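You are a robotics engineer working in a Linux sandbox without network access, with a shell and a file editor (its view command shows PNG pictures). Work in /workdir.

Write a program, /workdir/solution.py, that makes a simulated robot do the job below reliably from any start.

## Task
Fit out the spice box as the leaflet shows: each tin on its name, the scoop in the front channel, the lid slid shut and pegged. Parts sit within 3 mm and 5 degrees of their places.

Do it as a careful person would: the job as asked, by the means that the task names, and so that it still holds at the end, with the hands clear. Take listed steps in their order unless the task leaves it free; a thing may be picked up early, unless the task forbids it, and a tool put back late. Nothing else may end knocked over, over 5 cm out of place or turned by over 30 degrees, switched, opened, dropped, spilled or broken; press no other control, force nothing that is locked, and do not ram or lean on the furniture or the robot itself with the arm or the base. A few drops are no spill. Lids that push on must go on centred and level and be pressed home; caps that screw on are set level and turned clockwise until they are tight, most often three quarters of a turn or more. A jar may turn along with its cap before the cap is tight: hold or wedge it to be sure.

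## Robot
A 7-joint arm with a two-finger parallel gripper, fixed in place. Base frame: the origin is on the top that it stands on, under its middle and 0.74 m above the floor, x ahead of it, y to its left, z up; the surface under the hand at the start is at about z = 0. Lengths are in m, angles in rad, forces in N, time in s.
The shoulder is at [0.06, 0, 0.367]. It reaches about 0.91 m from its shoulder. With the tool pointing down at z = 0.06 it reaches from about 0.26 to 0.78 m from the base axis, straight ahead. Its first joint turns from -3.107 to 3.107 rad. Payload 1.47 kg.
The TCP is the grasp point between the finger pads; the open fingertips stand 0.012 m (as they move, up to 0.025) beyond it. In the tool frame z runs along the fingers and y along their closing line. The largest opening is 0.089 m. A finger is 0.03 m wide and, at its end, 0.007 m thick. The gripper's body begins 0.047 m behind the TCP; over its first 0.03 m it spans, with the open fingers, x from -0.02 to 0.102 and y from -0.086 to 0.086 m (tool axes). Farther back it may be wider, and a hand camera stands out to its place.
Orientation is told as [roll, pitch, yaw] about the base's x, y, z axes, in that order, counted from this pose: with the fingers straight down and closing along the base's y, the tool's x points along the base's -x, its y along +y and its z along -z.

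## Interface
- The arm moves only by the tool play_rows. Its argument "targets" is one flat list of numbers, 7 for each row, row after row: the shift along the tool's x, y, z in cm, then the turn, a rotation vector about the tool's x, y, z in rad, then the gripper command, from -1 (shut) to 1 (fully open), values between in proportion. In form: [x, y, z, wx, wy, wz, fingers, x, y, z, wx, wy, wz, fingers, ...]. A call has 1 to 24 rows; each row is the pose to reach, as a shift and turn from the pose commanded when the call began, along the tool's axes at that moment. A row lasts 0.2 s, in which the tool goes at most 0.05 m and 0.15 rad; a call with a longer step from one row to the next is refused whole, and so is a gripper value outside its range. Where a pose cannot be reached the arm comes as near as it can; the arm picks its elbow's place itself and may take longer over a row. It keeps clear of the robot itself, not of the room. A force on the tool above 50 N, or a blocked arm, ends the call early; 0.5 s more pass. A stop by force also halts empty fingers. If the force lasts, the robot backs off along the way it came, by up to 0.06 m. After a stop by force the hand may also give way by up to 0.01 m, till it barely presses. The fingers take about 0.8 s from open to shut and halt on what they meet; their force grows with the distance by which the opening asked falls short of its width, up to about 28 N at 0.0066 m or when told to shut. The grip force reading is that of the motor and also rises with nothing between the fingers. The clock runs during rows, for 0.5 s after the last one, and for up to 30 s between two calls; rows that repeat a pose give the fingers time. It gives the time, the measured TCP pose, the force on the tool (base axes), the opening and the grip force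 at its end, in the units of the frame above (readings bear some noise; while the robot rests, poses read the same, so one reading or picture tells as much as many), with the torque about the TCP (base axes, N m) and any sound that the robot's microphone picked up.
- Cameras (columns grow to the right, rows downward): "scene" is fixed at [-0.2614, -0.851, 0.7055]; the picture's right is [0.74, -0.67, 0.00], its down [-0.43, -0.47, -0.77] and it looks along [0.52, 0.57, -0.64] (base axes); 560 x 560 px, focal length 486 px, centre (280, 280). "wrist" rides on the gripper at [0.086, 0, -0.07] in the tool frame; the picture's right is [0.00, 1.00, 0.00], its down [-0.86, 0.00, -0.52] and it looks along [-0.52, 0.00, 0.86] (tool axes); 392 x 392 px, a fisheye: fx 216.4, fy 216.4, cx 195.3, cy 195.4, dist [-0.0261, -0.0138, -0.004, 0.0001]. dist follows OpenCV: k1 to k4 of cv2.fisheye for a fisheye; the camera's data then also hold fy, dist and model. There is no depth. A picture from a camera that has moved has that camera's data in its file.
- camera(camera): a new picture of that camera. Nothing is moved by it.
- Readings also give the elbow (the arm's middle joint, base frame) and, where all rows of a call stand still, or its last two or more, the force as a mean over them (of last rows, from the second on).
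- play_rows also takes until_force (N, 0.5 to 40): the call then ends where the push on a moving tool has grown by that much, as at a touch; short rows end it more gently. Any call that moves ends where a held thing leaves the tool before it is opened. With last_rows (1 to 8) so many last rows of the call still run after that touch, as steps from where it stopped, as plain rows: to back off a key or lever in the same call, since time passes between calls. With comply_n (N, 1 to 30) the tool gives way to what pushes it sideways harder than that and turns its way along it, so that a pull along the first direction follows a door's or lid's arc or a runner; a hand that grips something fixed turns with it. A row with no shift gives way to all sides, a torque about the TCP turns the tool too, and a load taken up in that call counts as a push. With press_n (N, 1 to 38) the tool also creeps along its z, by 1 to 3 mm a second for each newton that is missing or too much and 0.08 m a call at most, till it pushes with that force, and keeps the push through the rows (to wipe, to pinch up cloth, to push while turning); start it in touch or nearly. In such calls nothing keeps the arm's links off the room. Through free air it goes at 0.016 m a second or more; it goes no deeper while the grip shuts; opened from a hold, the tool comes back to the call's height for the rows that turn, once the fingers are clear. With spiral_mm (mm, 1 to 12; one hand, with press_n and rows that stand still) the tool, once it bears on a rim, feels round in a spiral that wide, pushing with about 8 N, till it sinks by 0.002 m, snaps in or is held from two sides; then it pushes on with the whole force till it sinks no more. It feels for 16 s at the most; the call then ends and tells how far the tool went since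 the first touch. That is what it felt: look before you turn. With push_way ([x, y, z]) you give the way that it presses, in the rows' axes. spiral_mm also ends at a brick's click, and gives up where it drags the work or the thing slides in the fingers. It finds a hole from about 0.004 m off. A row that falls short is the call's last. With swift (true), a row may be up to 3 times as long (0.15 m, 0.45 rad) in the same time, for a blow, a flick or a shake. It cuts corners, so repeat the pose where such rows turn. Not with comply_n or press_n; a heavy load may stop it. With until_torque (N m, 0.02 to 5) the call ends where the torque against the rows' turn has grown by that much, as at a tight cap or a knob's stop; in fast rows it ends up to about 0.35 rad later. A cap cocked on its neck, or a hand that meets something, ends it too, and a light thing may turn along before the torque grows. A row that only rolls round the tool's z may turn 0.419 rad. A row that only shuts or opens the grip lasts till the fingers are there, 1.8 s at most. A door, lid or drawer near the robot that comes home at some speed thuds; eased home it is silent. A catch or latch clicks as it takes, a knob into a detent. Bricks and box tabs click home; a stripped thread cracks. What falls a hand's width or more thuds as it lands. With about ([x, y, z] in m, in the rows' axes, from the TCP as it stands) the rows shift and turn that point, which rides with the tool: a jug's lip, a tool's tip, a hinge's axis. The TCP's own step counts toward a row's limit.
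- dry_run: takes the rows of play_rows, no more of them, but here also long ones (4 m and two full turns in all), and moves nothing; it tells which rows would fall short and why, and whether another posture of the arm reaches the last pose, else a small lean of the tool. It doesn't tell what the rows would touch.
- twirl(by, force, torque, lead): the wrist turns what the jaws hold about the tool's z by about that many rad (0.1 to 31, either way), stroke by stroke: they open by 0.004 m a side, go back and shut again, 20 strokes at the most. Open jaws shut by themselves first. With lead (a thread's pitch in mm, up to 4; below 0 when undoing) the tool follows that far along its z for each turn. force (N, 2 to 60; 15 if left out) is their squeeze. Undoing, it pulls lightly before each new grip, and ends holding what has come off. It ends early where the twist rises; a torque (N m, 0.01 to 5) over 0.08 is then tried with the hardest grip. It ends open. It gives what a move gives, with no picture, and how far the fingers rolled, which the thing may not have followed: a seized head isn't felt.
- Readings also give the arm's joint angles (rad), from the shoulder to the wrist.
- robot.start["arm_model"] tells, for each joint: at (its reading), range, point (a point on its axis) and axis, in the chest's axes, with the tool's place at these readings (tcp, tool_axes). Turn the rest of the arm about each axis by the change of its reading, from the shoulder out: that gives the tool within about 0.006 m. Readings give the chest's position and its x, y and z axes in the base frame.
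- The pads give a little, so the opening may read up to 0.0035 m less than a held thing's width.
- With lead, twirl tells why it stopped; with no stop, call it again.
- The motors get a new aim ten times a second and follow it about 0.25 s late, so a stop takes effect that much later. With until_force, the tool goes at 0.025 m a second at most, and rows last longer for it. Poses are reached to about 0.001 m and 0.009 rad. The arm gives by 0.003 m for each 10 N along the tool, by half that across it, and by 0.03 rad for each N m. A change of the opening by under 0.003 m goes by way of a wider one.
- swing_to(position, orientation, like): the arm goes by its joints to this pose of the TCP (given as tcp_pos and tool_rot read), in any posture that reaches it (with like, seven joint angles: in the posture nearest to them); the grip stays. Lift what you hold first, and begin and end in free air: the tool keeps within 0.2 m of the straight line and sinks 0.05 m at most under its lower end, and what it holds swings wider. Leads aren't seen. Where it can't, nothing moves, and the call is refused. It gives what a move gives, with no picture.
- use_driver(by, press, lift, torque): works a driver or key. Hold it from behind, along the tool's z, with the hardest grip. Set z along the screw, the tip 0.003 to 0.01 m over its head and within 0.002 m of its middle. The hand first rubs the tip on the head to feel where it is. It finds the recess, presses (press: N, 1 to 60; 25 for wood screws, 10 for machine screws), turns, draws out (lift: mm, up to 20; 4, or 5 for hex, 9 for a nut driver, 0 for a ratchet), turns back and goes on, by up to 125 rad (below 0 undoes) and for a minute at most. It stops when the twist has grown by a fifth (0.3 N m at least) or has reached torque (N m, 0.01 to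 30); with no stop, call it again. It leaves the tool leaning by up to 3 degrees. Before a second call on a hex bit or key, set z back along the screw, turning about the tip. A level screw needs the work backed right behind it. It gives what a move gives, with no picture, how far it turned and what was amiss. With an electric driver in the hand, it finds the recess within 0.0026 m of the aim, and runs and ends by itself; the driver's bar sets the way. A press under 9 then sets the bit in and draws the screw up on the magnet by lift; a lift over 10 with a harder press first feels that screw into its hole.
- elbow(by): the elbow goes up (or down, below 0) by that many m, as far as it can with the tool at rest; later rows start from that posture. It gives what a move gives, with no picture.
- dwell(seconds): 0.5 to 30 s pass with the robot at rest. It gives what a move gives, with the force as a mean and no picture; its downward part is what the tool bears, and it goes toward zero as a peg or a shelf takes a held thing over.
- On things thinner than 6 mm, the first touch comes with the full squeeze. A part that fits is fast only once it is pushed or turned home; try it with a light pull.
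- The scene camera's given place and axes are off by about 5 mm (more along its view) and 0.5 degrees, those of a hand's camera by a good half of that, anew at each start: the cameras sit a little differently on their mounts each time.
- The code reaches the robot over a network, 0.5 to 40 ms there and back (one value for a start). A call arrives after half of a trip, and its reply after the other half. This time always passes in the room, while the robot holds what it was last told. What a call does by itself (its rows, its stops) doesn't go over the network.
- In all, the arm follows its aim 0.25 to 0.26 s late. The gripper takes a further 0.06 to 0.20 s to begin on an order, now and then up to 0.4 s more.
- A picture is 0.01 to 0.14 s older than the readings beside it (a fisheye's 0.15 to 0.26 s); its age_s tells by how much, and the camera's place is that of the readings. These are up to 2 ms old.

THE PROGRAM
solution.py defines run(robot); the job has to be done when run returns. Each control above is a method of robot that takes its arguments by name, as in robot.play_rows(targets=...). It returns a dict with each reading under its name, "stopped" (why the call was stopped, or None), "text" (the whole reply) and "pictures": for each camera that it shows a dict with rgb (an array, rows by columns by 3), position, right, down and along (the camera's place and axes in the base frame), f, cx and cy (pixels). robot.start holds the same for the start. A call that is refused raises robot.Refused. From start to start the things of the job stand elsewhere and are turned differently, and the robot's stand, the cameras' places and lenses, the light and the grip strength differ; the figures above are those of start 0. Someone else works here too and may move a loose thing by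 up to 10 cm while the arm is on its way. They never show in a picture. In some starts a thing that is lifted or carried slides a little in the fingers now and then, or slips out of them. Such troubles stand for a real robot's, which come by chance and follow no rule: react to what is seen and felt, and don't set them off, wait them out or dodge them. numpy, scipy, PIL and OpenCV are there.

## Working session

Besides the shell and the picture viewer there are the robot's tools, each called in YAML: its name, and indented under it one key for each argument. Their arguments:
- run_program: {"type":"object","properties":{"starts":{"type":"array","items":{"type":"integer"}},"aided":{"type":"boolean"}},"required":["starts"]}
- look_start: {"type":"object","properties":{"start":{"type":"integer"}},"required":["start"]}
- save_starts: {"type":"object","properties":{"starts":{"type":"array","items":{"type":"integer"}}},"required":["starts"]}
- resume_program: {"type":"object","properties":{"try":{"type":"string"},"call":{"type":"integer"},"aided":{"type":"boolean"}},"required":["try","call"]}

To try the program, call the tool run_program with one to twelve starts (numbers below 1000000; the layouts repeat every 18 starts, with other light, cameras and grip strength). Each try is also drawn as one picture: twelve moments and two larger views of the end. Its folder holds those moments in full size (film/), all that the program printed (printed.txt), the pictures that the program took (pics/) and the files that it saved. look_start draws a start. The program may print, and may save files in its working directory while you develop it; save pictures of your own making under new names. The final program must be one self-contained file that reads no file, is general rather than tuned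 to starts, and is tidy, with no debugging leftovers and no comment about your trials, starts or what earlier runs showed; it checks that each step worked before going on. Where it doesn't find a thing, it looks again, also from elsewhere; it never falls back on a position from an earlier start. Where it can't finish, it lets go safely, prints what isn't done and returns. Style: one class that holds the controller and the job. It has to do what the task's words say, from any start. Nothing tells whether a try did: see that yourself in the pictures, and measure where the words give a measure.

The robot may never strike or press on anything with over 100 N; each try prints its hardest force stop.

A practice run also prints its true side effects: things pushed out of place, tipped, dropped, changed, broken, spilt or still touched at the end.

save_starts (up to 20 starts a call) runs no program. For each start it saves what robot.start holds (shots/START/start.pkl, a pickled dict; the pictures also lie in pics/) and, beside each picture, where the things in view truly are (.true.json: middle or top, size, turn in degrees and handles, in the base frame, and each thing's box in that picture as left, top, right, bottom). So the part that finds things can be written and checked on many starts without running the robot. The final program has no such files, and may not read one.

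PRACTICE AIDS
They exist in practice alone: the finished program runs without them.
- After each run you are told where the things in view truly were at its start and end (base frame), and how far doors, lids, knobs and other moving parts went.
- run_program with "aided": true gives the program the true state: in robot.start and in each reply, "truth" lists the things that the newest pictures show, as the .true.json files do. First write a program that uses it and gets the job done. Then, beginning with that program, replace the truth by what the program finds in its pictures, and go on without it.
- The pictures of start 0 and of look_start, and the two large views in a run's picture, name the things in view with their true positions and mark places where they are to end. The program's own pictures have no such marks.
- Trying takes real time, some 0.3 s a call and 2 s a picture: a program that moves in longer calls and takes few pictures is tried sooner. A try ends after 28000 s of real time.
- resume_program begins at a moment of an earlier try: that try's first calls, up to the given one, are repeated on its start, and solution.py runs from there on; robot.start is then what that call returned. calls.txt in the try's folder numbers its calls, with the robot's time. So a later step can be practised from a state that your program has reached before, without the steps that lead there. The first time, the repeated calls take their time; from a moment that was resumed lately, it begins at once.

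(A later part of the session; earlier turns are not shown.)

```bash
cd /workdir && wc -l src/*.py dev/devrun.py && cat build.sh && cat src/geom.py src/arm.py
```

```text
  135 src/arm.py
  167 src/find.py
  215 src/geom.py
  350 src/job.py
   83 src/m0.py
  211 src/see.py
   28 dev/devrun.py
 1189 total
#!/bin/bash
cd /workdir
{ cat src/geom.py; printf '\n\nclass Job:\n    """The robot'"'"'s controller and the job that it does."""\n\n'; cat src/arm.py; echo; cat src/see.py; echo; cat src/find.py; echo; cat src/job.py; } > dev/core.py
cat dev/core.py dev/devrun.py > solution.py
python -m py_compile solution.py
"""Fit out the spice box: dividers, tins, scoop, sliding lid and peg."""
from types import SimpleNamespace

import cv2
import numpy as np
from scipy.ndimage import gaussian_filter1d
from scipy.spatial.transform import Rotation

MM = 1e-3
DEG = np.pi / 180

# The hand's frame is the tool's, turned so that it matches the base frame when
# the fingers point down: z runs up the fingers, y along their closing line, and
# the camera stands out along -x.
FLIP = np.array([-1.0, 1.0, -1.0])
AXIS = np.array([0.06, 0.0])
OPEN = 0.0889
PLATE = (np.array([-0.14, -0.125, 0.07]), np.array([0.14, 0.225, 0.10]))

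# Materials as log(R/G), log(G/B) and log brightness against the gripper's white body.
PAINTS = {
    'table': (-0.07, 0.035, -0.45), 'board': (0.19, 0.40, -0.1), 'wood': (0.36, 0.31, -0.5),
    'brass': (0.26, 0.82, -0.4), 'white': (0.02, 0.0, 0.2), 'black': (0.06, 0.0, -1.0),
    'red': (0.88, 0.10, -0.7), 'yellow': (0.24, 1.25, -0.3), 'purple': (0.40, -0.48, -0.6),
    'green': (-0.44, 0.48, -0.6)}
# Tins by cell, in the leaflet's order: the back row, then the front row.
TINS = {'turmeric': 'yellow', 'chilli': 'red', 'cumin': 'wood',
        'kokum': 'purple', 'salt': 'white', 'coriander': 'green'}
CELLS = [(-3.5 + 57 * i, 17.1 + 28.5 * j) for j in (1, -1) for i in (-1, 0, 1)]


def frame(p=(0, 0, 0), yaw=0.0, pitch=0.0, roll=0.0):
    T = np.eye(4)
    T[:3, :3] = Rotation.from_euler('xyz', [roll, pitch, yaw]).as_matrix()
    T[:3, 3] = p
    return T


def mm(x=0.0, y=0.0, z=0.0, yaw=0.0, pitch=0.0, roll=0.0):
    """A frame given in millimetres and degrees."""
    return frame((x * MM, y * MM, z * MM), yaw * DEG, pitch * DEG, roll * DEG)


def twist(x):
    T = np.eye(4)
    T[:3, :3] = Rotation.from_rotvec(x[3:]).as_matrix()
    T[:3, 3] = x[:3]
    return T


def inv(T):
    return np.linalg.inv(T)


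def apply(T, points):
    return points @ T[:3, :3].T + T[:3, 3]


def angles(T):
    """Yaw, pitch and roll."""
    return Rotation.from_matrix(T[:3, :3]).as_euler('xyz')[::-1]


def turn_of(T):
    return np.arccos(np.clip((np.trace(T[:3, :3]) - 1) / 2, -1, 1))


def tilt_of(T):
    return np.arccos(np.clip(T[2, 2], -1, 1))


def wrap(angle):
    return (angle + np.pi) % (2 * np.pi) - np.pi


def bearing(p):
    return np.arctan2(p[..., 1] - AXIS[1], p[..., 0] - AXIS[0])


def radius(p):
    return np.hypot(p[..., 0] - AXIS[0], p[..., 1] - AXIS[1])


def lattice(xs, ys, zs):
    return np.array([(x, y, z) for x in xs for y in ys for z in zs], float)


def ring(r, z, n, x=0.0, y=0.0):
    a = np.arange(n) * 2 * np.pi / n
    return np.stack([x + r * np.cos(a), y + r * np.sin(a), np.full(n, z, float)], 1)


def outline(x0, x1, y0, y1, z):
    """The four sides of a level rectangle, without its corners."""
    return ([((x0 + 2, y, z), (x1 - 2, y, z)) for y in (y0, y1)]
            + [((x, y0 + 2, z), (x, y1 - 2, z)) for x in (x0, x1)])


def shape(lines=(), circles=(), blocks=(), drums=(), inside=(), outside=(), step=10.0, period=360):
    """A thing's model from measures in mm, about the middle of its underside.

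    Lines and circles (r, z, x) are its edges; blocks (low, high) and upright drums
    (r, z0, z1) are its body; inside and outside list (points, paints) that should and
    should not be seen there. It looks the same after a turn by period degrees.
    """
    mid, half = [], []
    for a, b in np.array(lines, float):
        n = max(1, round(np.linalg.norm(b - a) / step))
        mid += [a + (b - a) * (k + 0.5) / n for k in range(n)]
        half += [(b - a) / (2 * n)] * n
    for r, z, x in circles:
        rim = ring(r, 0, int(np.clip(r * 1.6, 8, 32)))
        mid += list(rim + (x, 0, z))
        half += list(np.cross((0, 0, 1), rim) * 2.5 / len(rim))
    spots = [(np.array(points, float) * MM, paints.split(), sign)
             for sign, group in ((1, inside), (-1, outside)) for points, paints in group]
    return SimpleNamespace(mid=np.array(mid) * MM, half=np.array(half) * MM, spots=spots, period=period * DEG,
                           blocks=np.array(blocks, float) * MM, drums=np.array(drums, float) * MM)


def box_shape(empty):
    lines = outline(-95.5, 95.5, -80.5, 80.5, 69)[:3] + outline(-86.6, 77, -71.6, 71.6, 69)[:3]
    lines += [((x, -68, 58.1), (x, 68, 58.1)) for x in (79.5, 95.5)]
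    lines += [((-80, y, 54.2), (75, y, 54.2)) for y in (-37.5, -43.4)]
    inside = [(lattice((-70, -25, 25, 70), (-76, 76), (69,)), 'wood'),
              (lattice((-91, 88), (-55, -20, 20, 55), (58,)), 'wood')]
    if empty:
        for (x, y), paint in zip(CELLS, TINS.values()):
            if paint != 'wood':
                lines += outline(x - 21, x + 21, y - 8, y + 8, 10.7)
                inside.append((lattice((x - 15, x, x + 15), (y - 4, y + 4), (11,)), paint + ' brass' * (paint == 'yellow')))
    walls = [((-95, 72, 0), (95, 80, 68.5)), ((-95, -80, 0), (95, -72, 68.5)), ((-95, -80, 0), (-87, 80, 68.5)),
             ((80, -80, 0), (95, 80, 57.5)), ((-87, -43, 0), (80, -38, 53.5)), ((-95, -80, 0), (95, 80, 9.5))]
    return shape(lines, [(3.5, 58.1, 87.5)], walls, inside=inside, step=12)


def divider_shape(length, notches):
    end = length / 2
    cuts = np.r_[-end + 3, [n + d for n in notches for d in (-6, 6)], end - 3].reshape(-1, 2)
    lines = [((a, y, 44), (b, y, 44)) for a, b in cuts for y in (-2.4, 2.4)]
    lines += [((x, y - 0.6, 44), (x, y + 0.6, 44)) for x in (-end, end) for y in (-0.9, 0, 0.9)]
    lines += [((x, y, 8), (x, y, 42)) for x in (-end, end) for y in (-2.4, 2.4)]
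    lines += [((-end + 4, y, 0), (end - 4, y, 0)) for y in (-2.4, 2.4)]
    along = np.linspace(-end + 6, end - 6, 8)
    return shape(lines, blocks=[((-end + 0.3, -2.1, 0), (end - 0.3, 2.1, 43.7))], period=180,
                 inside=[(lattice(along, (0,), (10, 25, 41)), 'wood')],
                 outside=[(lattice((-end - 9, end + 9), (0,), (20, 30, 44)), 'wood'),
                          (lattice(along[1::2], (-22, 22), (30,)), 'wood')])


def tin_shape(paint):
    paints = paint + ' brass' * (paint == 'yellow')
    return shape(circles=[(23.3, 29.6, 0), (6.6, 45.7, 0)], drums=[(23.4, 0, 29.5), (6.9, 34, 45.6)], period=0,
                 inside=[(ring(17, 30, 12), paints), (ring(3, 45, 4), 'brass yellow')],
                 outside=[(ring(33, 25, 12), paints)])


SHAPES = {
    'empty box': box_shape(True),
    'box': box_shape(False),
    'long divider': divider_shape(164.6, (-28.5, 28.5)),
    'short divider': divider_shape(108, ()),
    'scoop': shape([((-52, y, 9.5), (18, y, 9.5)) for y in (-6, 6)] + outline(20, 55, -11, 11, 11.7)[:3]
                   + [((x, y, z), (x, y + 4, z)) for x, z in ((-55, 9.5), (55, 1.5)) for y in (-4, 0)], step=6,
                   blocks=[((-54.5, -5.5, 0.5), (20, 5.5, 9)), ((20.5, -10.5, 0), (54, 10.5, 1))],
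                   inside=[(lattice(range(-48, 20, 12), (0,), (7,)), 'black'), (lattice((26, 37, 49), (-7, 7), (7,)), 'black')],
                   outside=[(lattice(range(-48, 10, 14), (-14, 14), (7,)), 'black'), (lattice((-64, 64), (0,), (7,)), 'black'),
                            (lattice((28, 46), (-20, 20), (7,)), 'black')]),
    'lid': shape(outline(-90, 93.7, -75, 75, 5)[:2] + [((93.7, -72, 5), (93.7, 72, 5)), ((-93.7, -68, 3), (-93.7, 68, 3))],
                 [(10.1, 26.7, 0), (3.5, 5, 85.2)], [((-90, -74.5, 0), (93.3, 74.5, 4.6))], [(10.4, 14, 26.6)], step=12, period=180,
                 inside=[(lattice((-82, -40, 40, 76), (-64, -30, 30, 64), (5,)), 'wood'), (ring(5, 26, 5), 'brass yellow')],
                 outside=[(np.r_[lattice((-60, 0, 60), (-83, 83), (5,)), lattice((-102, 102), (-50, 0, 50), (5,))], 'wood')]),
    'peg': shape(circles=[(6.45, 35.6, 0), (6.5, 18.3, 0), (2.2, 0.6, 0)], drums=[(7, 19, 35), (3, 2, 18)], period=0,
                 inside=[(np.r_[ring(3, 33, 4), ring(3, 24, 4)], 'brass yellow')], outside=[(ring(17, 30, 8), 'brass yellow')]),
    'block': shape(outline(-15, 15, -15, 15, 19), [(3.5, 19, 0)], [((-15, -15, 0), (15, 15, 18.6))], step=6, period=90,
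                   inside=[(ring(10, 19, 8), 'board')], outside=[(ring(1, 19, 3), 'board table')]),
    'leaflet': shape([((-200, -96, 1), (200, -96, 1))], step=25,
                     blocks=[((-214, -96 + 0.725 * z, z), (214, 100, z + 27)) for z in range(0, 265, 27)],
                     inside=[([(x, -96 + 0.725 * z, z) for x in (-200, 200) for z in (10, 60, 110, 160)], 'white'),
                             (lattice(range(-180, 181, 40), (-89,), (10,)), 'white'),
                             (lattice(range(-180, 181, 40), (-110,), (1,)), 'table board')],
                     outside=[([(x, -96 + 0.725 * z, z) for x in (-222, 222) for z in (10, 60)], 'white')]),
    **{name: tin_shape(paint) for name, paint in TINS.items()}}

SOLID_BOX = shape([((0, 0, 0), (1, 0, 0))], blocks=[((-95.5, -80.5, 0), (95.5, 80.5, 69))])

# Per kind of part: the opening to come down with, the width held and the opening that lets go.
JAWS = {'long divider': (0.022, 0.0048, 0.012), 'short divider': (0.022, 0.0048, 0.012),
        'scoop': (0.026, 0.012, 0.0152), 'lid': (0.040, 0.021, 0.036), 'peg': (0.026, 0.014, 0.024),
        **dict.fromkeys(TINS, (0.030, 0.014, 0.019))}
# The job's steps: each part and its place in the box's frame.
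STEPS = [('long divider', mm(-3.5, 17.1, 10)), ('short divider', mm(-32, 17.1, 10, 90)), ('short divider', mm(25, 17.1, 10, 90)),
         *[(name, mm(x, y, 10)) for name, (x, y) in zip(TINS, CELLS)],
         ('scoop', mm(-3.5, -57.5, 38)), ('lid', mm(2.3, 0, 58.1)), ('peg', mm(87.5, 0, 45.1))]
RUN_UP = 0.176


def plate_gap(points):
    """How far the nearest of these points is from the robot's plate, seen from above."""
    over = np.maximum(PLATE[0][:2] - points[..., :2], points[..., :2] - PLATE[1][:2])
    return (np.linalg.norm(np.maximum(over, 0), axis=-1) + np.minimum(over.max(-1), 0)).min(-1)


def hand_points(opening):
    """Points all over the fingers, the gripper's body and the camera, in the hand's frame."""
    w, across = opening / 2 / MM, np.linspace(-15, 15, 7)
    return MM * np.vstack([
        lattice(across, (-w - 7, -w, w, w + 7), (-25, -20)),
        lattice(across, (-w - 14.5, -w - 7, -w, w, w + 7, w + 14.5), (-16, -8, 0, 8, 16)),
        lattice((-15, 15), (-w - 38, -w - 20, w + 20, w + 38), (33, 47)),
        lattice((-30, 0, 30), (-55, 0, 55), (50, 80, 120, 160, 220)), lattice((-102, -70), (-22, 22), (50, 70, 90))])


class Trouble(Exception):
    """A step did not go as planned."""
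    def __init__(self, robot):
        self.robot = robot
        self.state = robot.start
        self.opening = OPEN
        self.mount = np.eye(4)      # correction of the wrist camera's given frame
        self.box = None
        self.leaflet = []           # (model, pose), once seen
        self.fitted = []            # (model, pose in the box's frame)
        self.boards = []
        self.overview = []
        self.emptied = []           # spots that were cleared after the overview was taken
        self.held = None            # name of the part in the fingers
        self.carried = None         # its pose in the hand's frame

    # --------------------------------------------------------------------- arm

    @property
    def hand(self):
        return frame(self.state['tcp_pos'], *self.state['tool_rot'][::-1])

    def rows(self, poses):
        back, out, turn = inv(self.hand), [], np.zeros(3)
        for T in poses:
            step = back @ T
            short = Rotation.from_matrix(step[:3, :3]).as_rotvec()
            long = short * (1 - 2 * np.pi / max(np.linalg.norm(short), 1e-6))
            turn = min(short, long, key=lambda w: np.linalg.norm(w - turn)) if short.any() else short
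            out += [*(100 * FLIP * step[:3, 3]), *(FLIP * turn), 2 * self.opening / OPEN - 1]
        return [float(v) for v in out]

    def play(self, poses, **options):
        """Run the poses as rows; False if the call was stopped."""
        self.state = self.robot.play_rows(targets=self.rows(poses), **options)
        if self.held and self.state['width'] < 0.5 * JAWS[self.held][1]:
            name, self.held = self.held, None
            raise Trouble(f'the {name} slipped out of the fingers')
        return not self.state['stopped']

    def route(self, goals, height=None, step=0.04, turn=0.12):
        """Poses along the way to each goal: round the robot's column, with the wrist turning the way it is free to.

        With a height, the hand rises to it before it goes across.
        """
        def numbers(T, near):
            yaw, pitch, roll = angles(T)
            return np.r_[T[:3, 3], near + wrap(yaw - bearing(T[:3, 3]) - near), pitch, roll]

        here, poses = numbers(self.hand, np.pi - self.state['joint angles'][6]), []
        for T in goals:
            goal = numbers(T, np.pi)
            if abs(wrap(goal[3] - here[3])) < 0.1:
                goal = numbers(T, here[3])
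            stops = [goal]
            if height and (np.hypot(*(goal - here)[:2]) > 0.02 or abs(goal[3] - here[3]) > 0.2):
                stops = [np.r_[q[:2], max(q[2], height), q[3:]] for q in (here, goal)] + stops
            for stop in stops:
                leg = np.linspace(here, stop, 61)
                if np.hypot(*(stop - here)[:2]) > 0.1:
                    least = np.minimum(np.linspace(radius(here), radius(stop), 61) + 0.1 * np.sin(np.linspace(0, np.pi, 61)), 0.25)
                    leg[:, :2] = AXIS + (leg[:, :2] - AXIS) * np.maximum(1, least / radius(leg))[:, None]
                leg[:, 3] += bearing(leg)
                gaps = np.diff(leg, axis=0)
                cost = np.r_[0, np.cumsum(np.maximum(np.linalg.norm(gaps[:, :3], axis=1) / step, np.abs(gaps[:, 3:]).sum(1) / turn))]
                for at in np.linspace(0, cost[-1], int(np.ceil(cost[-1] - 1e-6)) + 1)[1:]:
                    q = [np.interp(at, cost, column) for column in leg.T]
                    poses.append(frame(q[:3], *q[3:]))
                here = stop
        return poses or [goals[-1]]

    def go(self, goal, height=None, step=0.04, rest=0, **options):
        """Move to a pose; False if something stopped the hand on the way."""
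        poses = self.route([goal], height, min(step, 0.028) if self.held else step, 0.09 if self.held else 0.12)
        poses += poses[-1:] * rest
        while poses:
            n = len(poses) if len(poses) <= 24 else 20
            if not self.play(poses[:n], **options):
                return False
            poses = poses[n:]
        return True

    def move(self, goal, height=None, **options):
        if not self.go(goal, height, **options) or np.linalg.norm((self.hand - goal)[:3, 3]) > 0.02:
            raise Trouble(f"the arm did not get to {np.round(goal[:3, 3], 3)}: {self.state['stopped']}")

    def travel(self, goal, height=0.135):
        """A longer move above everything on the table, which ends with the elbow up."""
        self.move(goal, height)
        side = np.cross([*(goal[:2, 3] - AXIS) / radius(goal[:3, 3]), 0], self.state['elbow'] - np.r_[AXIS, 0])[2]
        if abs(side) > 0.09 and radius(goal[:3, 3]) > 0.23:
            self.state = self.robot.elbow(by=0.3)
        if np.linalg.norm((self.hand - goal)[:3, 3]) > 0.002:
            self.move(goal)

    def settle(self, goal, within=0.4 * MM):
        """Creep up on a pose until the readings agree with it."""
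        for _ in range(7):
            self.move(goal, step=0.015, rest=2)
            miss = (self.hand - goal)[:3, 3]
            if np.abs(miss[:2]).max() < within and abs(miss[2]) < 2 * within and turn_of(inv(goal) @ self.hand) < 0.009:
                break

    def touch(self, goal, force, step=0.003):
        """Go slowly toward a pose; True if the hand met something."""
        met = not self.go(goal, step=step, until_force=force)
        self.play([self.hand] * 2)
        return met

    def fingers(self, opening):
        self.opening = opening
        self.play([self.hand])
        self.play([self.hand] * 2)

    def reachable(self, goals, height=None):
        poses = self.route(goals, height, 0.15, 0.7)
        return len(poses) <= 24 and 'every row is in reach' in self.robot.dry_run(targets=self.rows(poses))['text']

    @staticmethod
    def strain(T):
        """How awkward a pose is for the arm: 0 is easy, and from 10 on it is not worth asking for."""
        p, up = T[:3, 3], T[:3, 2]
        out = np.r_[(p[:2] - AXIS) / radius(p), 0]
        out -= up * (out @ up)
        span = np.linalg.norm(p + 0.247 * up - 0.076 * out / np.linalg.norm(out) - (*AXIS, 0.367))
        wrist = abs(wrap(angles(T)[0] - bearing(p) - np.pi)) / DEG
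        return (np.interp(wrist, (90, 130, 152, 160), (0, 0.3, 2, 10))
                + np.interp(span, (0.06, 0.09, 0.15, 0.61, 0.645, 0.655), (10, 1.5, 0, 0, 1, 10)))

    @staticmethod
    def collides(T, opening, things, margin):
        points = apply(T, hand_points(opening))
        for model, pose in things:
            local = apply(inv(pose), points)
            if any(((local > low - margin) & (local < high + margin)).all(1).any() for low, high in model.blocks):
                return True
        return False
```

```bash
cd /workdir && cat src/see.py src/find.py
```

```text
    # ---------------------------------------------------------------- pictures

    def develop(self, picture, hand, width):
        """A picture with its camera's frame and a map for each paint."""
        rgb = picture['rgb'].astype(np.float32)
        log = np.log(cv2.GaussianBlur(rgb, (0, 0), 0.6) + 6)
        hue = np.stack([log[..., 0] - log[..., 1], log[..., 1] - log[..., 2], log.mean(2)], 2)
        hue -= np.median(hue[350:385, 120:270], axis=(0, 1))
        apart = (hue[:, :, None] - np.array(list(PAINTS.values()), np.float32)) / (0.06, 0.12, 0.45)
        label = (apart ** 2).sum(3).argmin(2)
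        camera = np.eye(4)
        u, _, v = np.linalg.svd(np.array([picture['right'], picture['down'], picture['along']]).T)
        camera[:3, :3], camera[:3, 3] = u @ v, picture['position']
        return SimpleNamespace(
            rgb=rgb, hue=hue, camera=camera, hand=hand, width=width, dist=picture['dist'],
            focal=np.array([picture['f'], picture.get('fy', picture['f'])]), centre=np.array([picture['cx'], picture['cy']]),
            paint={name: cv2.GaussianBlur((label == k).astype(np.float32), (0, 0), 0.6) for k, name in enumerate(PAINTS)})

    def eye(self, view):
        return (view.camera @ self.mount)[:3, 3]

    def project(self, view, points, mount=None):
        c = apply(inv(view.camera @ (self.mount if mount is None else mount)), points)
        r = np.hypot(c[..., 0], c[..., 1]) + 1e-9
        a = np.arctan2(r, c[..., 2])
        bent = a * np.polyval([*view.dist[::-1], 1], np.minimum(a, 1.3) ** 2)
        return view.centre + view.focal * c[..., :2] * (bent / r)[..., None]

    @staticmethod
    def sample(image, pixels, how=cv2.INTER_LINEAR):
        flat = pixels.reshape(len(pixels), -1, 2).astype(np.float32)
        values = cv2.remap(image, flat[..., 0], flat[..., 1], how)
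        return values.reshape(pixels.shape[:-1] + image.shape[2:])

    @staticmethod
    def hidden(eye, points, blocks, drums=()):
        """Which points lie behind the blocks or drums, as seen from the eye."""
        ray = points - eye
        ray[np.abs(ray) < 1e-9] = 1e-9
        out = np.zeros(points.shape[:-1], bool)
        for low, high in blocks:
            a, b = (low - eye) / ray, (high - eye) / ray
            enter, leave = np.minimum(a, b).max(-1), np.maximum(a, b).min(-1)
            out |= (enter < leave) & (leave > 0) & (enter < 0.996)
        for r, z0, z1 in drums:
            a, b = (z0 - eye[2]) / ray[..., 2], (z1 - eye[2]) / ray[..., 2]
            level = (ray[..., :2] ** 2).sum(-1)
            nearest = -(ray[..., :2] @ eye[:2]) / level
            chord = np.sqrt(np.maximum(nearest ** 2 - (eye[:2] @ eye[:2] - (0.96 * r) ** 2) / level, 0))
            enter, leave = np.maximum(np.minimum(a, b), nearest - chord), np.minimum(np.maximum(a, b), nearest + chord)
            out |= (enter < leave) & (leave > 0) & (enter < 0.996)
        return out

    def in_sight(self, view, points, others=()):
        """Which points are in the picture and not behind the hand, the robot's plate or the other things."""
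        eye, pixels = self.eye(view), self.project(view, points)
        seen = (np.abs(pixels - 195.5).max(-1) < 190) & (np.linalg.norm(pixels - 195.5, axis=-1) < 208)
        w = view.width / 2
        hand = [((-0.017, w + 0.0003, -0.03), (0.017, w + 0.012, 0.06)), ((-0.017, -w - 0.012, -0.03), (0.017, -w - 0.0003, 0.06)),
                ((-0.018, w + 0.003, -0.002), (0.018, w + 0.025, 0.06)), ((-0.018, -w - 0.025, -0.002), (0.018, -w - 0.003, 0.06)),
                ((-0.03, -0.09, 0.04), (0.03, 0.09, 0.2))]
        for T, blocks, drums in [(view.hand, np.array(hand), ()), (np.eye(4), [PLATE], ())] + [(T, s.blocks, s.drums) for s, T in others]:
            seen &= ~self.hidden(apply(inv(T), eye), apply(inv(T), points), blocks, drums)
        return seen

    def edges(self, model, eye):
        """Middles and half spans of the edge pieces that the thing turns to an eye, in its own frame."""
        mid, half = [model.mid], [model.half]
        for r, z0, z1 in model.drums:
            if np.hypot(*eye[:2]) > 1.2 * r + 0.3 * abs(eye[2] - z1):
                for side in (-1, 1):
                    a = np.arctan2(eye[1], eye[0]) + side * np.arccos(r / np.hypot(*eye[:2]))
                    mid.append(lattice([r * np.cos(a)], [r * np.sin(a)], np.linspace(z0, z1, 7)[1::2]))
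                    half.append(np.tile((0, 0, (z1 - z0) / 7), (3, 1)))
        mid, half = np.vstack(mid), np.vstack(half)
        free = ~self.hidden(eye, mid, model.blocks, model.drums)
        return mid[free], half[free]

    def trace(self, view, model, T, reach, others):
        """Look for the model's edges within reach pixels: points, pixels found, normals and weights."""
        mid, half = self.edges(model, apply(inv(T), self.eye(view)))
        span = apply(T, mid[:, None] + half[:, None] * np.linspace(-1, 1, 7)[:, None])
        line = self.project(view, span)
        along = line[:, -1] - line[:, 0]
        keep = self.in_sight(view, span[:, ::3], others).all(1) & (np.linalg.norm(along, axis=1) > 0.3)
        mid, line, along = mid[keep], line[keep], along[keep]
        if not len(mid):
            return mid, np.zeros((0, 2)), np.zeros((0, 2)), np.zeros(0)
        normal = along[:, ::-1] * (-1, 1) / np.linalg.norm(along, axis=1)[:, None]
        s = np.arange(-reach - 1.75, reach + 1.76, 0.25)
        profile = self.sample(view.rgb, line[:, :, None] + normal[:, None, None] * s[:, None], cv2.INTER_CUBIC).mean(1)
        slope = 4 * np.linalg.norm(gaussian_filter1d(profile, 2.4, axis=1, order=1), axis=2)[:, 6:-6]
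        before, at, after, s = slope[:, :-2], slope[:, 1:-1], slope[:, 2:], s[7:-7]
        merit = np.where((at >= before) & (at > after), np.sqrt(at) * np.exp(-0.5 * (s / reach) ** 2), 0)
        i, k = np.arange(len(mid)), merit.argmax(1)
        before, at, after = before[i, k], at[i, k], after[i, k]
        offset = s[k] + np.clip(0.125 * (before - after) / (before - 2 * at + after - 1e-9), -0.25, 0.25)
        weight = np.where(merit[i, k] > 0, np.clip((at - 1.5) / 6, 0, 1), 0)
        return mid, line[:, 3] + normal * offset[:, None], normal, weight

    def fit(self, model, T, views, play, others=(), pivot=None, reaches=(3, 2, 1.5), calibrate=False):
        """Move the model onto its edges; play gives the likely error in mm and degrees along the pivot's axes."""
        pivot = T if pivot is None else pivot
        scale = np.r_[np.array(play) * np.repeat([MM, DEG], 3), np.repeat([3 * MM, 0.3 * DEG], 3) * calibrate]
        free = np.flatnonzero(scale)
        mount, x = self.mount, np.zeros(12)

        def placed(x):
            return pivot @ twist((x * scale)[:6]) @ inv(pivot) @ T, mount @ twist((x * scale)[6:])

        def misses(x):
            pose, camera = placed(x)
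            return np.concatenate([((self.project(v, apply(pose, mid), camera) - found) * normal).sum(1)
                                   for v, (mid, found, normal, _) in zip(views, traces)])

        for reach in reaches:
            traces = [self.trace(v, model, placed(x)[0], reach, others) for v in views]
            weight = np.concatenate([t[3] for t in traces])
            slopes = np.stack([misses(x + 0.01 * np.eye(12)[k]) - misses(x) for k in free], 1) / 0.01
            for _ in range(6):
                miss = misses(x)
                w = weight / (1 + (miss / (0.25 * reach)) ** 2) / 0.6 ** 2
                x[free] -= np.linalg.solve(slopes.T @ (slopes * w[:, None]) + np.eye(len(free)), slopes.T @ (w * miss) + x[free])
            self.mount = placed(x)[1]
        return placed(x)[0]

    def support(self, model, T, views, others=()):
        """How well the pictures bear a pose out, by edges and by paints, each from 0 to 1."""
        hits = []
        for view in views:
            mid, found, _, weight = self.trace(view, model, T, 1.5, others)
            hits += list(np.minimum(1, 2 * weight) * (np.linalg.norm(found - self.project(view, apply(T, mid)), axis=1) < 0.8))
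        shares = []
        for points, paints, _ in model.spots:
            world, values = apply(T, points), []
            for view in views:
                shown = sum(self.sample(view.paint[p], self.project(view, world)) for p in paints)
                values += list(shown[self.in_sight(view, world, others)])
            shares.append(np.mean(values) if values else 0.5)
        return (np.mean(hits), self.blend(model, shares)) if len(hits) >= 6 else (0.0, 0.0)

    @staticmethod
    def blend(model, shares):
        """One mark for the shares of each group of spots that show their paint."""
        inside = [0.05 + share for share, (_, _, sign) in zip(shares, model.spots) if sign > 0]
        outside = [1 - 0.8 * share for share, (_, _, sign) in zip(shares, model.spots) if sign < 0]
        return np.prod(inside, axis=0) ** (1 / len(inside)) * np.prod(outside, axis=0)

    def scan(self, model, rest, views, centre, reach, cell, others=(), most=3):
        """The likeliest poses within reach of a centre, for a thing that rests as given but for its yaw."""
        mid, half = self.edges(model, apply(inv(rest), rest[:3, 3] + (1e-4, 0, 5.0)))
        mid, half = apply(rest, mid), half @ rest[:3, :3].T
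        level = np.abs(half[:, 2]) < 0.3 * np.linalg.norm(half, axis=1)
        mid, half = mid[level], half[level]
        probes = [(p, 'edge', 0, np.exp(-2j * (np.arctan2(h[1], h[0]) + np.pi / 2)) / len(mid)) for p, h in zip(mid, half)]
        for group, (points, paints, _) in enumerate(model.spots, 1):
            probes += [(p, tuple(paints), group, 1 / len(points)) for p in apply(rest, points)]
        places = np.array([probe[0] for probe in probes])
        layers = np.round(places[:, 2] / cell).astype(int)
        size = np.hypot(*places[:, :2].T).max()
        n, pad = int(reach / cell), int(size / cell) + 2
        ticks = np.arange(-n - pad, n + pad + 1) * cell
        ground = np.stack(np.meshgrid(centre[0] + ticks, centre[1] + ticks, [0.0]), -1)[:, :, 0]
        fields = {}
        for z in set(layers):
            plane = ground + (0, 0, z * cell)
            kinds = {probe[1] for probe, layer in zip(probes, layers) if layer == z}
            total, count = dict.fromkeys(kinds, 0), 0.25
            for view in views:
                pixels = self.project(view, plane)
                seen = self.in_sight(view, plane[::3, ::3], others).astype(np.float32)
                seen = cv2.erode(cv2.resize(seen, plane.shape[:2]), np.ones((2, 2)))
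                seen *= ((self.eye(view)[2] - z * cell) / np.linalg.norm(plane - self.eye(view), axis=2)).astype(np.float32) ** 2
                count = count + seen
                for kind in kinds:
                    if kind == 'edge':
                        flat = cv2.GaussianBlur(self.sample(view.rgb, pixels), (0, 0), 0.7)
                        gx, gy = cv2.Sobel(flat, -1, 1, 0) / 8, cv2.Sobel(flat, -1, 0, 1) / 8
                        value = ((gx + 1j * gy) ** 2).sum(2) / ((gx ** 2 + gy ** 2).sum(2) + 8.0 ** 2)
                    else:
                        value = self.sample(sum(view.paint[p] for p in kind), pixels)
                    total[kind] = total[kind] + seen * value
            fields.update({(z, kind): total[kind] / count for kind in kinds})
        period = model.period if tilt_of(rest) < 0.1 else 2 * np.pi
        best, best_yaw = np.full((2 * n + 1,) * 2, -1, np.float32), np.zeros((2 * n + 1,) * 2, np.float32)
        for yaw in np.linspace(0, period, max(1, round(period * size / cell / 1.5)), endpoint=False):
            sums = np.zeros((len(model.spots) + 1, *best.shape), np.float32)
            corners = pad + np.round(apply(frame(yaw=yaw), places)[:, :2] / cell).astype(int)
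            for (col, row), z, (_, kind, group, share) in zip(corners, layers, probes):
                patch = fields[z, kind][row:row + len(best), col:col + len(best)]
                sums[group] += patch * np.float32(share) if group else (patch * np.complex64(share * np.exp(-2j * yaw))).real
            score = (0.25 + sums[0]) * self.blend(model, sums[1:])
            best_yaw[score > best] = yaw
            best = np.maximum(best, score)
        found = []
        for _ in range(most):
            row, col = np.unravel_index(best.argmax(), best.shape)
            found.append((float(best[row, col]), frame(ground[pad + row, pad + col], best_yaw[row, col]) @ rest))
            cv2.circle(best, (int(col), int(row)), int(np.clip(0.5 * size, 0.01, 0.03) / cell), -1, -1)
        return found

    def shade(self, views, points):
        """The mean log brightness at some points."""
        values = [self.sample(v.hue, self.project(v, points))[self.in_sight(v, points), 2] for v in views]
        return np.mean(np.concatenate(values)) if sum(map(len, values)) else np.nan

    def hole_last(self, T, views):
        """A lid's pose turned so that its x runs toward the end with the peg hole."""
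        def dip(pose):
            return self.shade(views, apply(pose, MM * ring(1, 4, 4, 85))) - self.shade(views, apply(pose, MM * lattice([85], (-8, 8), [5])))
        return min(T, T @ mm(yaw=180), key=lambda pose: np.nan_to_num(dip(pose), nan=-0.25))
    # ----------------------------------------------------------------- looking

    def look(self):
        self.state = self.robot.dwell(seconds=0.6)
        return self.develop(self.robot.camera(camera='wrist')['pictures']['wrist'], self.hand, self.state['width'])

    def look_at(self, point, yaw, height, slant=10, aside=0.0):
        """A picture of a point, taken with the fingers down, the hand at a height and near a yaw."""
        def stand(turn):
            T = frame((*point[:2], height), yaw + turn * DEG) @ frame((0.086 - (height + 0.07 - point[2]) * np.tan(slant * DEG), aside, 0))
            T[:2, 3] = AXIS + (T[:2, 3] - AXIS) * np.clip(radius(T[:3, 3]), 0.24, 0.68) / radius(T[:3, 3])
            while self.collides(T, self.opening, self.leaflet, 0.02):
                T[2, 3] += 0.02
            return T

        self.opening = self.opening if self.held else OPEN
        turn = min(range(-180, 180, 20), key=lambda turn: self.strain(stand(turn)) + abs(turn) / 90 + 20 * stand(turn)[2, 3])
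        self.travel(stand(turn), max(0.135, min(self.hand[2, 3], stand(turn)[2, 3])))
        return self.look()

    def survey(self, out=0.33):
        """Pictures of the whole table from high up."""
        self.opening = OPEN
        self.move(frame((0, 0, max(0, 0.36 - self.hand[2, 3]))) @ self.hand)
        views = []
        for way in np.array([60, 20, -20, -60]) * DEG * np.copysign(1, self.hand[1, 3]):
            self.travel(frame((AXIS[0] + out * np.cos(way), out * np.sin(way), 0.36), way + np.pi, 0.45))
            views.append(self.look())
        return views

    def ground(self, views, paints, z):
        """For a grid of places at a height: the most and the mean that the views show of some paints."""
        grid = np.stack(np.meshgrid(np.arange(-0.15, 0.9, 0.004), np.arange(-0.9, 0.9, 0.004), [z], indexing='ij'), -1)[:, :, 0]
        seen = np.array([self.in_sight(v, grid, self.leaflet) for v in views])
        shown = np.array([self.sample(sum(v.paint[p] for p in paints), self.project(v, grid)) for v in views]) * seen
        return grid, shown.max(0), shown.sum(0) / np.maximum(seen.sum(0), 1)

    def free_table(self, views, without=None):
        """A function that tells how far points are from anything that stands on the table."""
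        grid, shown, _ = self.ground(views, ('table', 'black'), 0.003)
        free = cv2.medianBlur((shown > 0.5).astype(np.uint8), 3)
        under = (np.abs(apply(inv(self.box), grid)[..., :2]) < (0.101, 0.086)).all(2)
        free[under] = without == 'box'
        room = cv2.distanceTransform(cv2.morphologyEx(free, cv2.MORPH_CLOSE, np.ones((3, 3))), cv2.DIST_L2, 5) * 0.004

        def gap(points):
            i, j = np.moveaxis(np.round((points[..., :2] - grid[0, 0, :2]) / 0.004).astype(int), -1, 0)
            return room[np.clip(i, 0, room.shape[0] - 1), np.clip(j, 0, room.shape[1] - 1)]
        return gap

    def surroundings(self):
        return self.leaflet + [(SOLID_BOX, self.box)]

    def contents(self):
        """What may hide an edge in or near the box."""
        things = [(model, self.box @ T) for model, T in self.fitted]
        return things + ([(SHAPES[self.held], self.hand @ self.carried)] if self.held else [])

    def find_box(self, views, calibrate=False):
        model = SHAPES['box' if self.fitted else 'empty box']
        for _, guess in self.scan(model, np.eye(4), views, (0.36, 0), 0.6, 0.004, self.leaflet, most=2):
            if not self.leaflet:
                self.leaflet = [(SHAPES['leaflet'], T) for mark, T in
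                                self.scan(SHAPES['leaflet'], np.eye(4), views, guess[:2, 3], 0.55, 0.008, most=1) if mark > 0.12]
            middle = guess[:3, 3] + (0, 0, 0.04)
            stands = ((60, 0.2, 12), (130, 0.16, 25), (180, 0.24, 8), (230, 0.16, 12), (300, 0.2, 25)) if calibrate else ((180, 0.24, 8),)
            close = [self.look_at(middle, bearing(middle) + turn * DEG, z, slant) for turn, z, slant in stands]
            T = self.scan(model, np.eye(4), close[-1:], middle, 0.12, 0.003, most=1)[0][1]
            close = [v for v in close if self.support(model, T, [v])[1] > 0.3]
            if len(close) < (4 if calibrate else 1):
                continue
            self.box, mount = T, self.mount
            T = self.fit(model, T, close, (5, 5, 0, 0, 0, 3), self.contents(), reaches=(6, 4, 3, 2, 1.5, 1.5), calibrate=calibrate)
            if self.support(model, T, close, self.contents())[0] > 0.7:
                self.box = T
                return close
            self.mount = mount
        raise Trouble('the box was not found')

    def track_box(self, view):
        """Bring the box's pose up to date from a picture; False if it does not show the box near where it was."""
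        model, before = SHAPES['box'], self.box
        for reach in (0, 0.03, 0.13):
            if reach:
                found = self.scan(model, np.eye(4), [view], before[:2, 3], reach, 0.0025, self.contents()[len(self.fitted):], most=1)
                self.box = found[0][1]
            self.box = self.fit(model, self.box, [view], (3, 3, 0, 0, 0, 2), self.contents(), reaches=(4, 3, 2, 1.5))
            if self.support(model, self.box, [view], self.contents())[0] > 0.6:
                return True
        self.box = before
        return False

    def see_box(self, view):
        """Track the box, from higher up if need be; False if the hand had to move for it."""
        if self.track_box(view):
            return True
        for height in (0.22, 0.3):
            if self.track_box(self.look_at(self.box[:3, 3], angles(self.hand)[0], height, 5)):
                return False
        if self.held:
            raise Trouble('the box is no longer in sight')
        self.find_box(self.survey())
        return False

    def take_stock(self, views):
        """Find the boards in a survey and take nearer pictures of each."""
        grid, _, shown = self.ground(views, ('board',), 0.01)
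        shown[(np.abs(apply(inv(self.box), grid)[..., :2]) < (0.11, 0.095)).all(2)] = 0
        mask = cv2.morphologyEx((shown > 0.45).astype(np.uint8), cv2.MORPH_OPEN, np.ones((2, 2)))
        outlines = cv2.findContours(cv2.morphologyEx(mask, cv2.MORPH_CLOSE, np.ones((7, 7))), cv2.RETR_EXTERNAL, cv2.CHAIN_APPROX_SIMPLE)[0]
        middles = [cv2.minAreaRect(c)[0] for c in sorted(outlines, key=cv2.contourArea)[::-1][:2] if cv2.contourArea(c) > 500]
        self.boards = [grid[int(row), int(col)] for col, row in middles]
        self.boards.sort(key=lambda p: np.linalg.norm(p - self.hand[:3, 3]))
        self.overview, self.emptied = list(views), []
        for middle in self.boards:
            self.overview += [self.look_at(middle, bearing(middle) + turn * DEG, 0.26, 12) for turn in (125, 235)]

    @staticmethod
    def rests(name):
        """The ways that a part may rest, on the table or on a board."""
        ways = [np.eye(4)] + ([mm(-18, 0, 7, pitch=90)] if name == 'peg' else [])
        heights = {'scoop': (16, 10, 0)}.get(name, (10, 0))
        return [mm(z=z) @ way for way in ways for z in heights]

    def refine(self, name, T, views, others):
        """The best fit near a rough pose, and its mark."""
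        model = SHAPES[name]
        upright = tilt_of(T) < 0.6
        pivot = frame(apply(T, model.mid.mean(0)), angles(T)[0] if upright else 0)
        spin = 3 * bool(model.period or not upright)
        play = (3, 3, 3, 12, 3, spin) if name == 'scoop' else (3, 3, 0, 0, 0, spin)
        starts = [mm(x, yaw=yaw) for x in (0, -3, 3) for yaw in (0, -2, 2)] if 'divider' in name else [np.eye(4)]
        if name == 'lid':
            T = self.hole_last(self.fit(model, T, views, play, others), views)
        fits = [self.fit(model, pivot @ start @ inv(pivot) @ T, views, play, others, pivot, (4, 3, 2, 1.5)) for start in starts]
        return max(((np.prod(self.support(model, T, views, others)), T) for T in fits), key=lambda f: f[0])

    def spot(self, name, views, centre, reach, rests=None):
        """The pose of a part that close pictures show within reach of a centre, or None."""
        others = self.leaflet + [(SHAPES['box'], self.box)] + self.contents()
        found = [self.refine(name, T, views, others) for rest in rests or self.rests(name)
                 for _, T in self.scan(SHAPES[name], rest, views, centre, reach, 0.002 if reach > 0.05 else 0.0013, others, most=2)
                 if not any(model is SHAPES[name] and np.linalg.norm((pose - T)[:2, 3]) < 0.015 for model, pose in others)]
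        mark, T = max(found, key=lambda f: f[0], default=(0, None))
        self.note('spot', name, round(mark, 2), T)
        return T if mark > 0.36 else None

    def find(self, name):
        """Where a loose part is: from the overview and a close picture, looking afresh if it is not there."""
        model = SHAPES[name]
        for again in range(3):
            if again:
                self.take_stock(self.survey(0.27 + 0.06 * again))
            guesses = [guess for middle in self.boards + [self.box[:3, 3]] * again
                       for guess in self.scan(model, self.rests(name)[0], self.overview, middle, 0.3, 0.003, self.surroundings())
                       if not any(np.linalg.norm(guess[1][:2, 3] - p) < 0.02 for p in self.emptied)]
            for mark, guess in sorted(guesses, key=lambda g: -g[0])[:3]:
                self.note('guess', name, round(mark, 2), guess)
                point = apply(guess, model.mid.mean(0))
                yaw = angles(guess)[0] if model.period else angles(self.box)[0]
                yaw = min(yaw, yaw + np.pi, key=lambda a: self.strain(frame(point, a)))
                view = self.look_at(point, yaw, 0.19 if name == 'lid' else 0.15, 10, 0.04 * ('divider' in name))
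                T = self.spot(name, [view], point, 0.025)
                T = self.spot(name, [view], point, 0.13) if T is None else T
                if T is not None:
                    return T, view
        raise Trouble(f'the {name} was not found')
```

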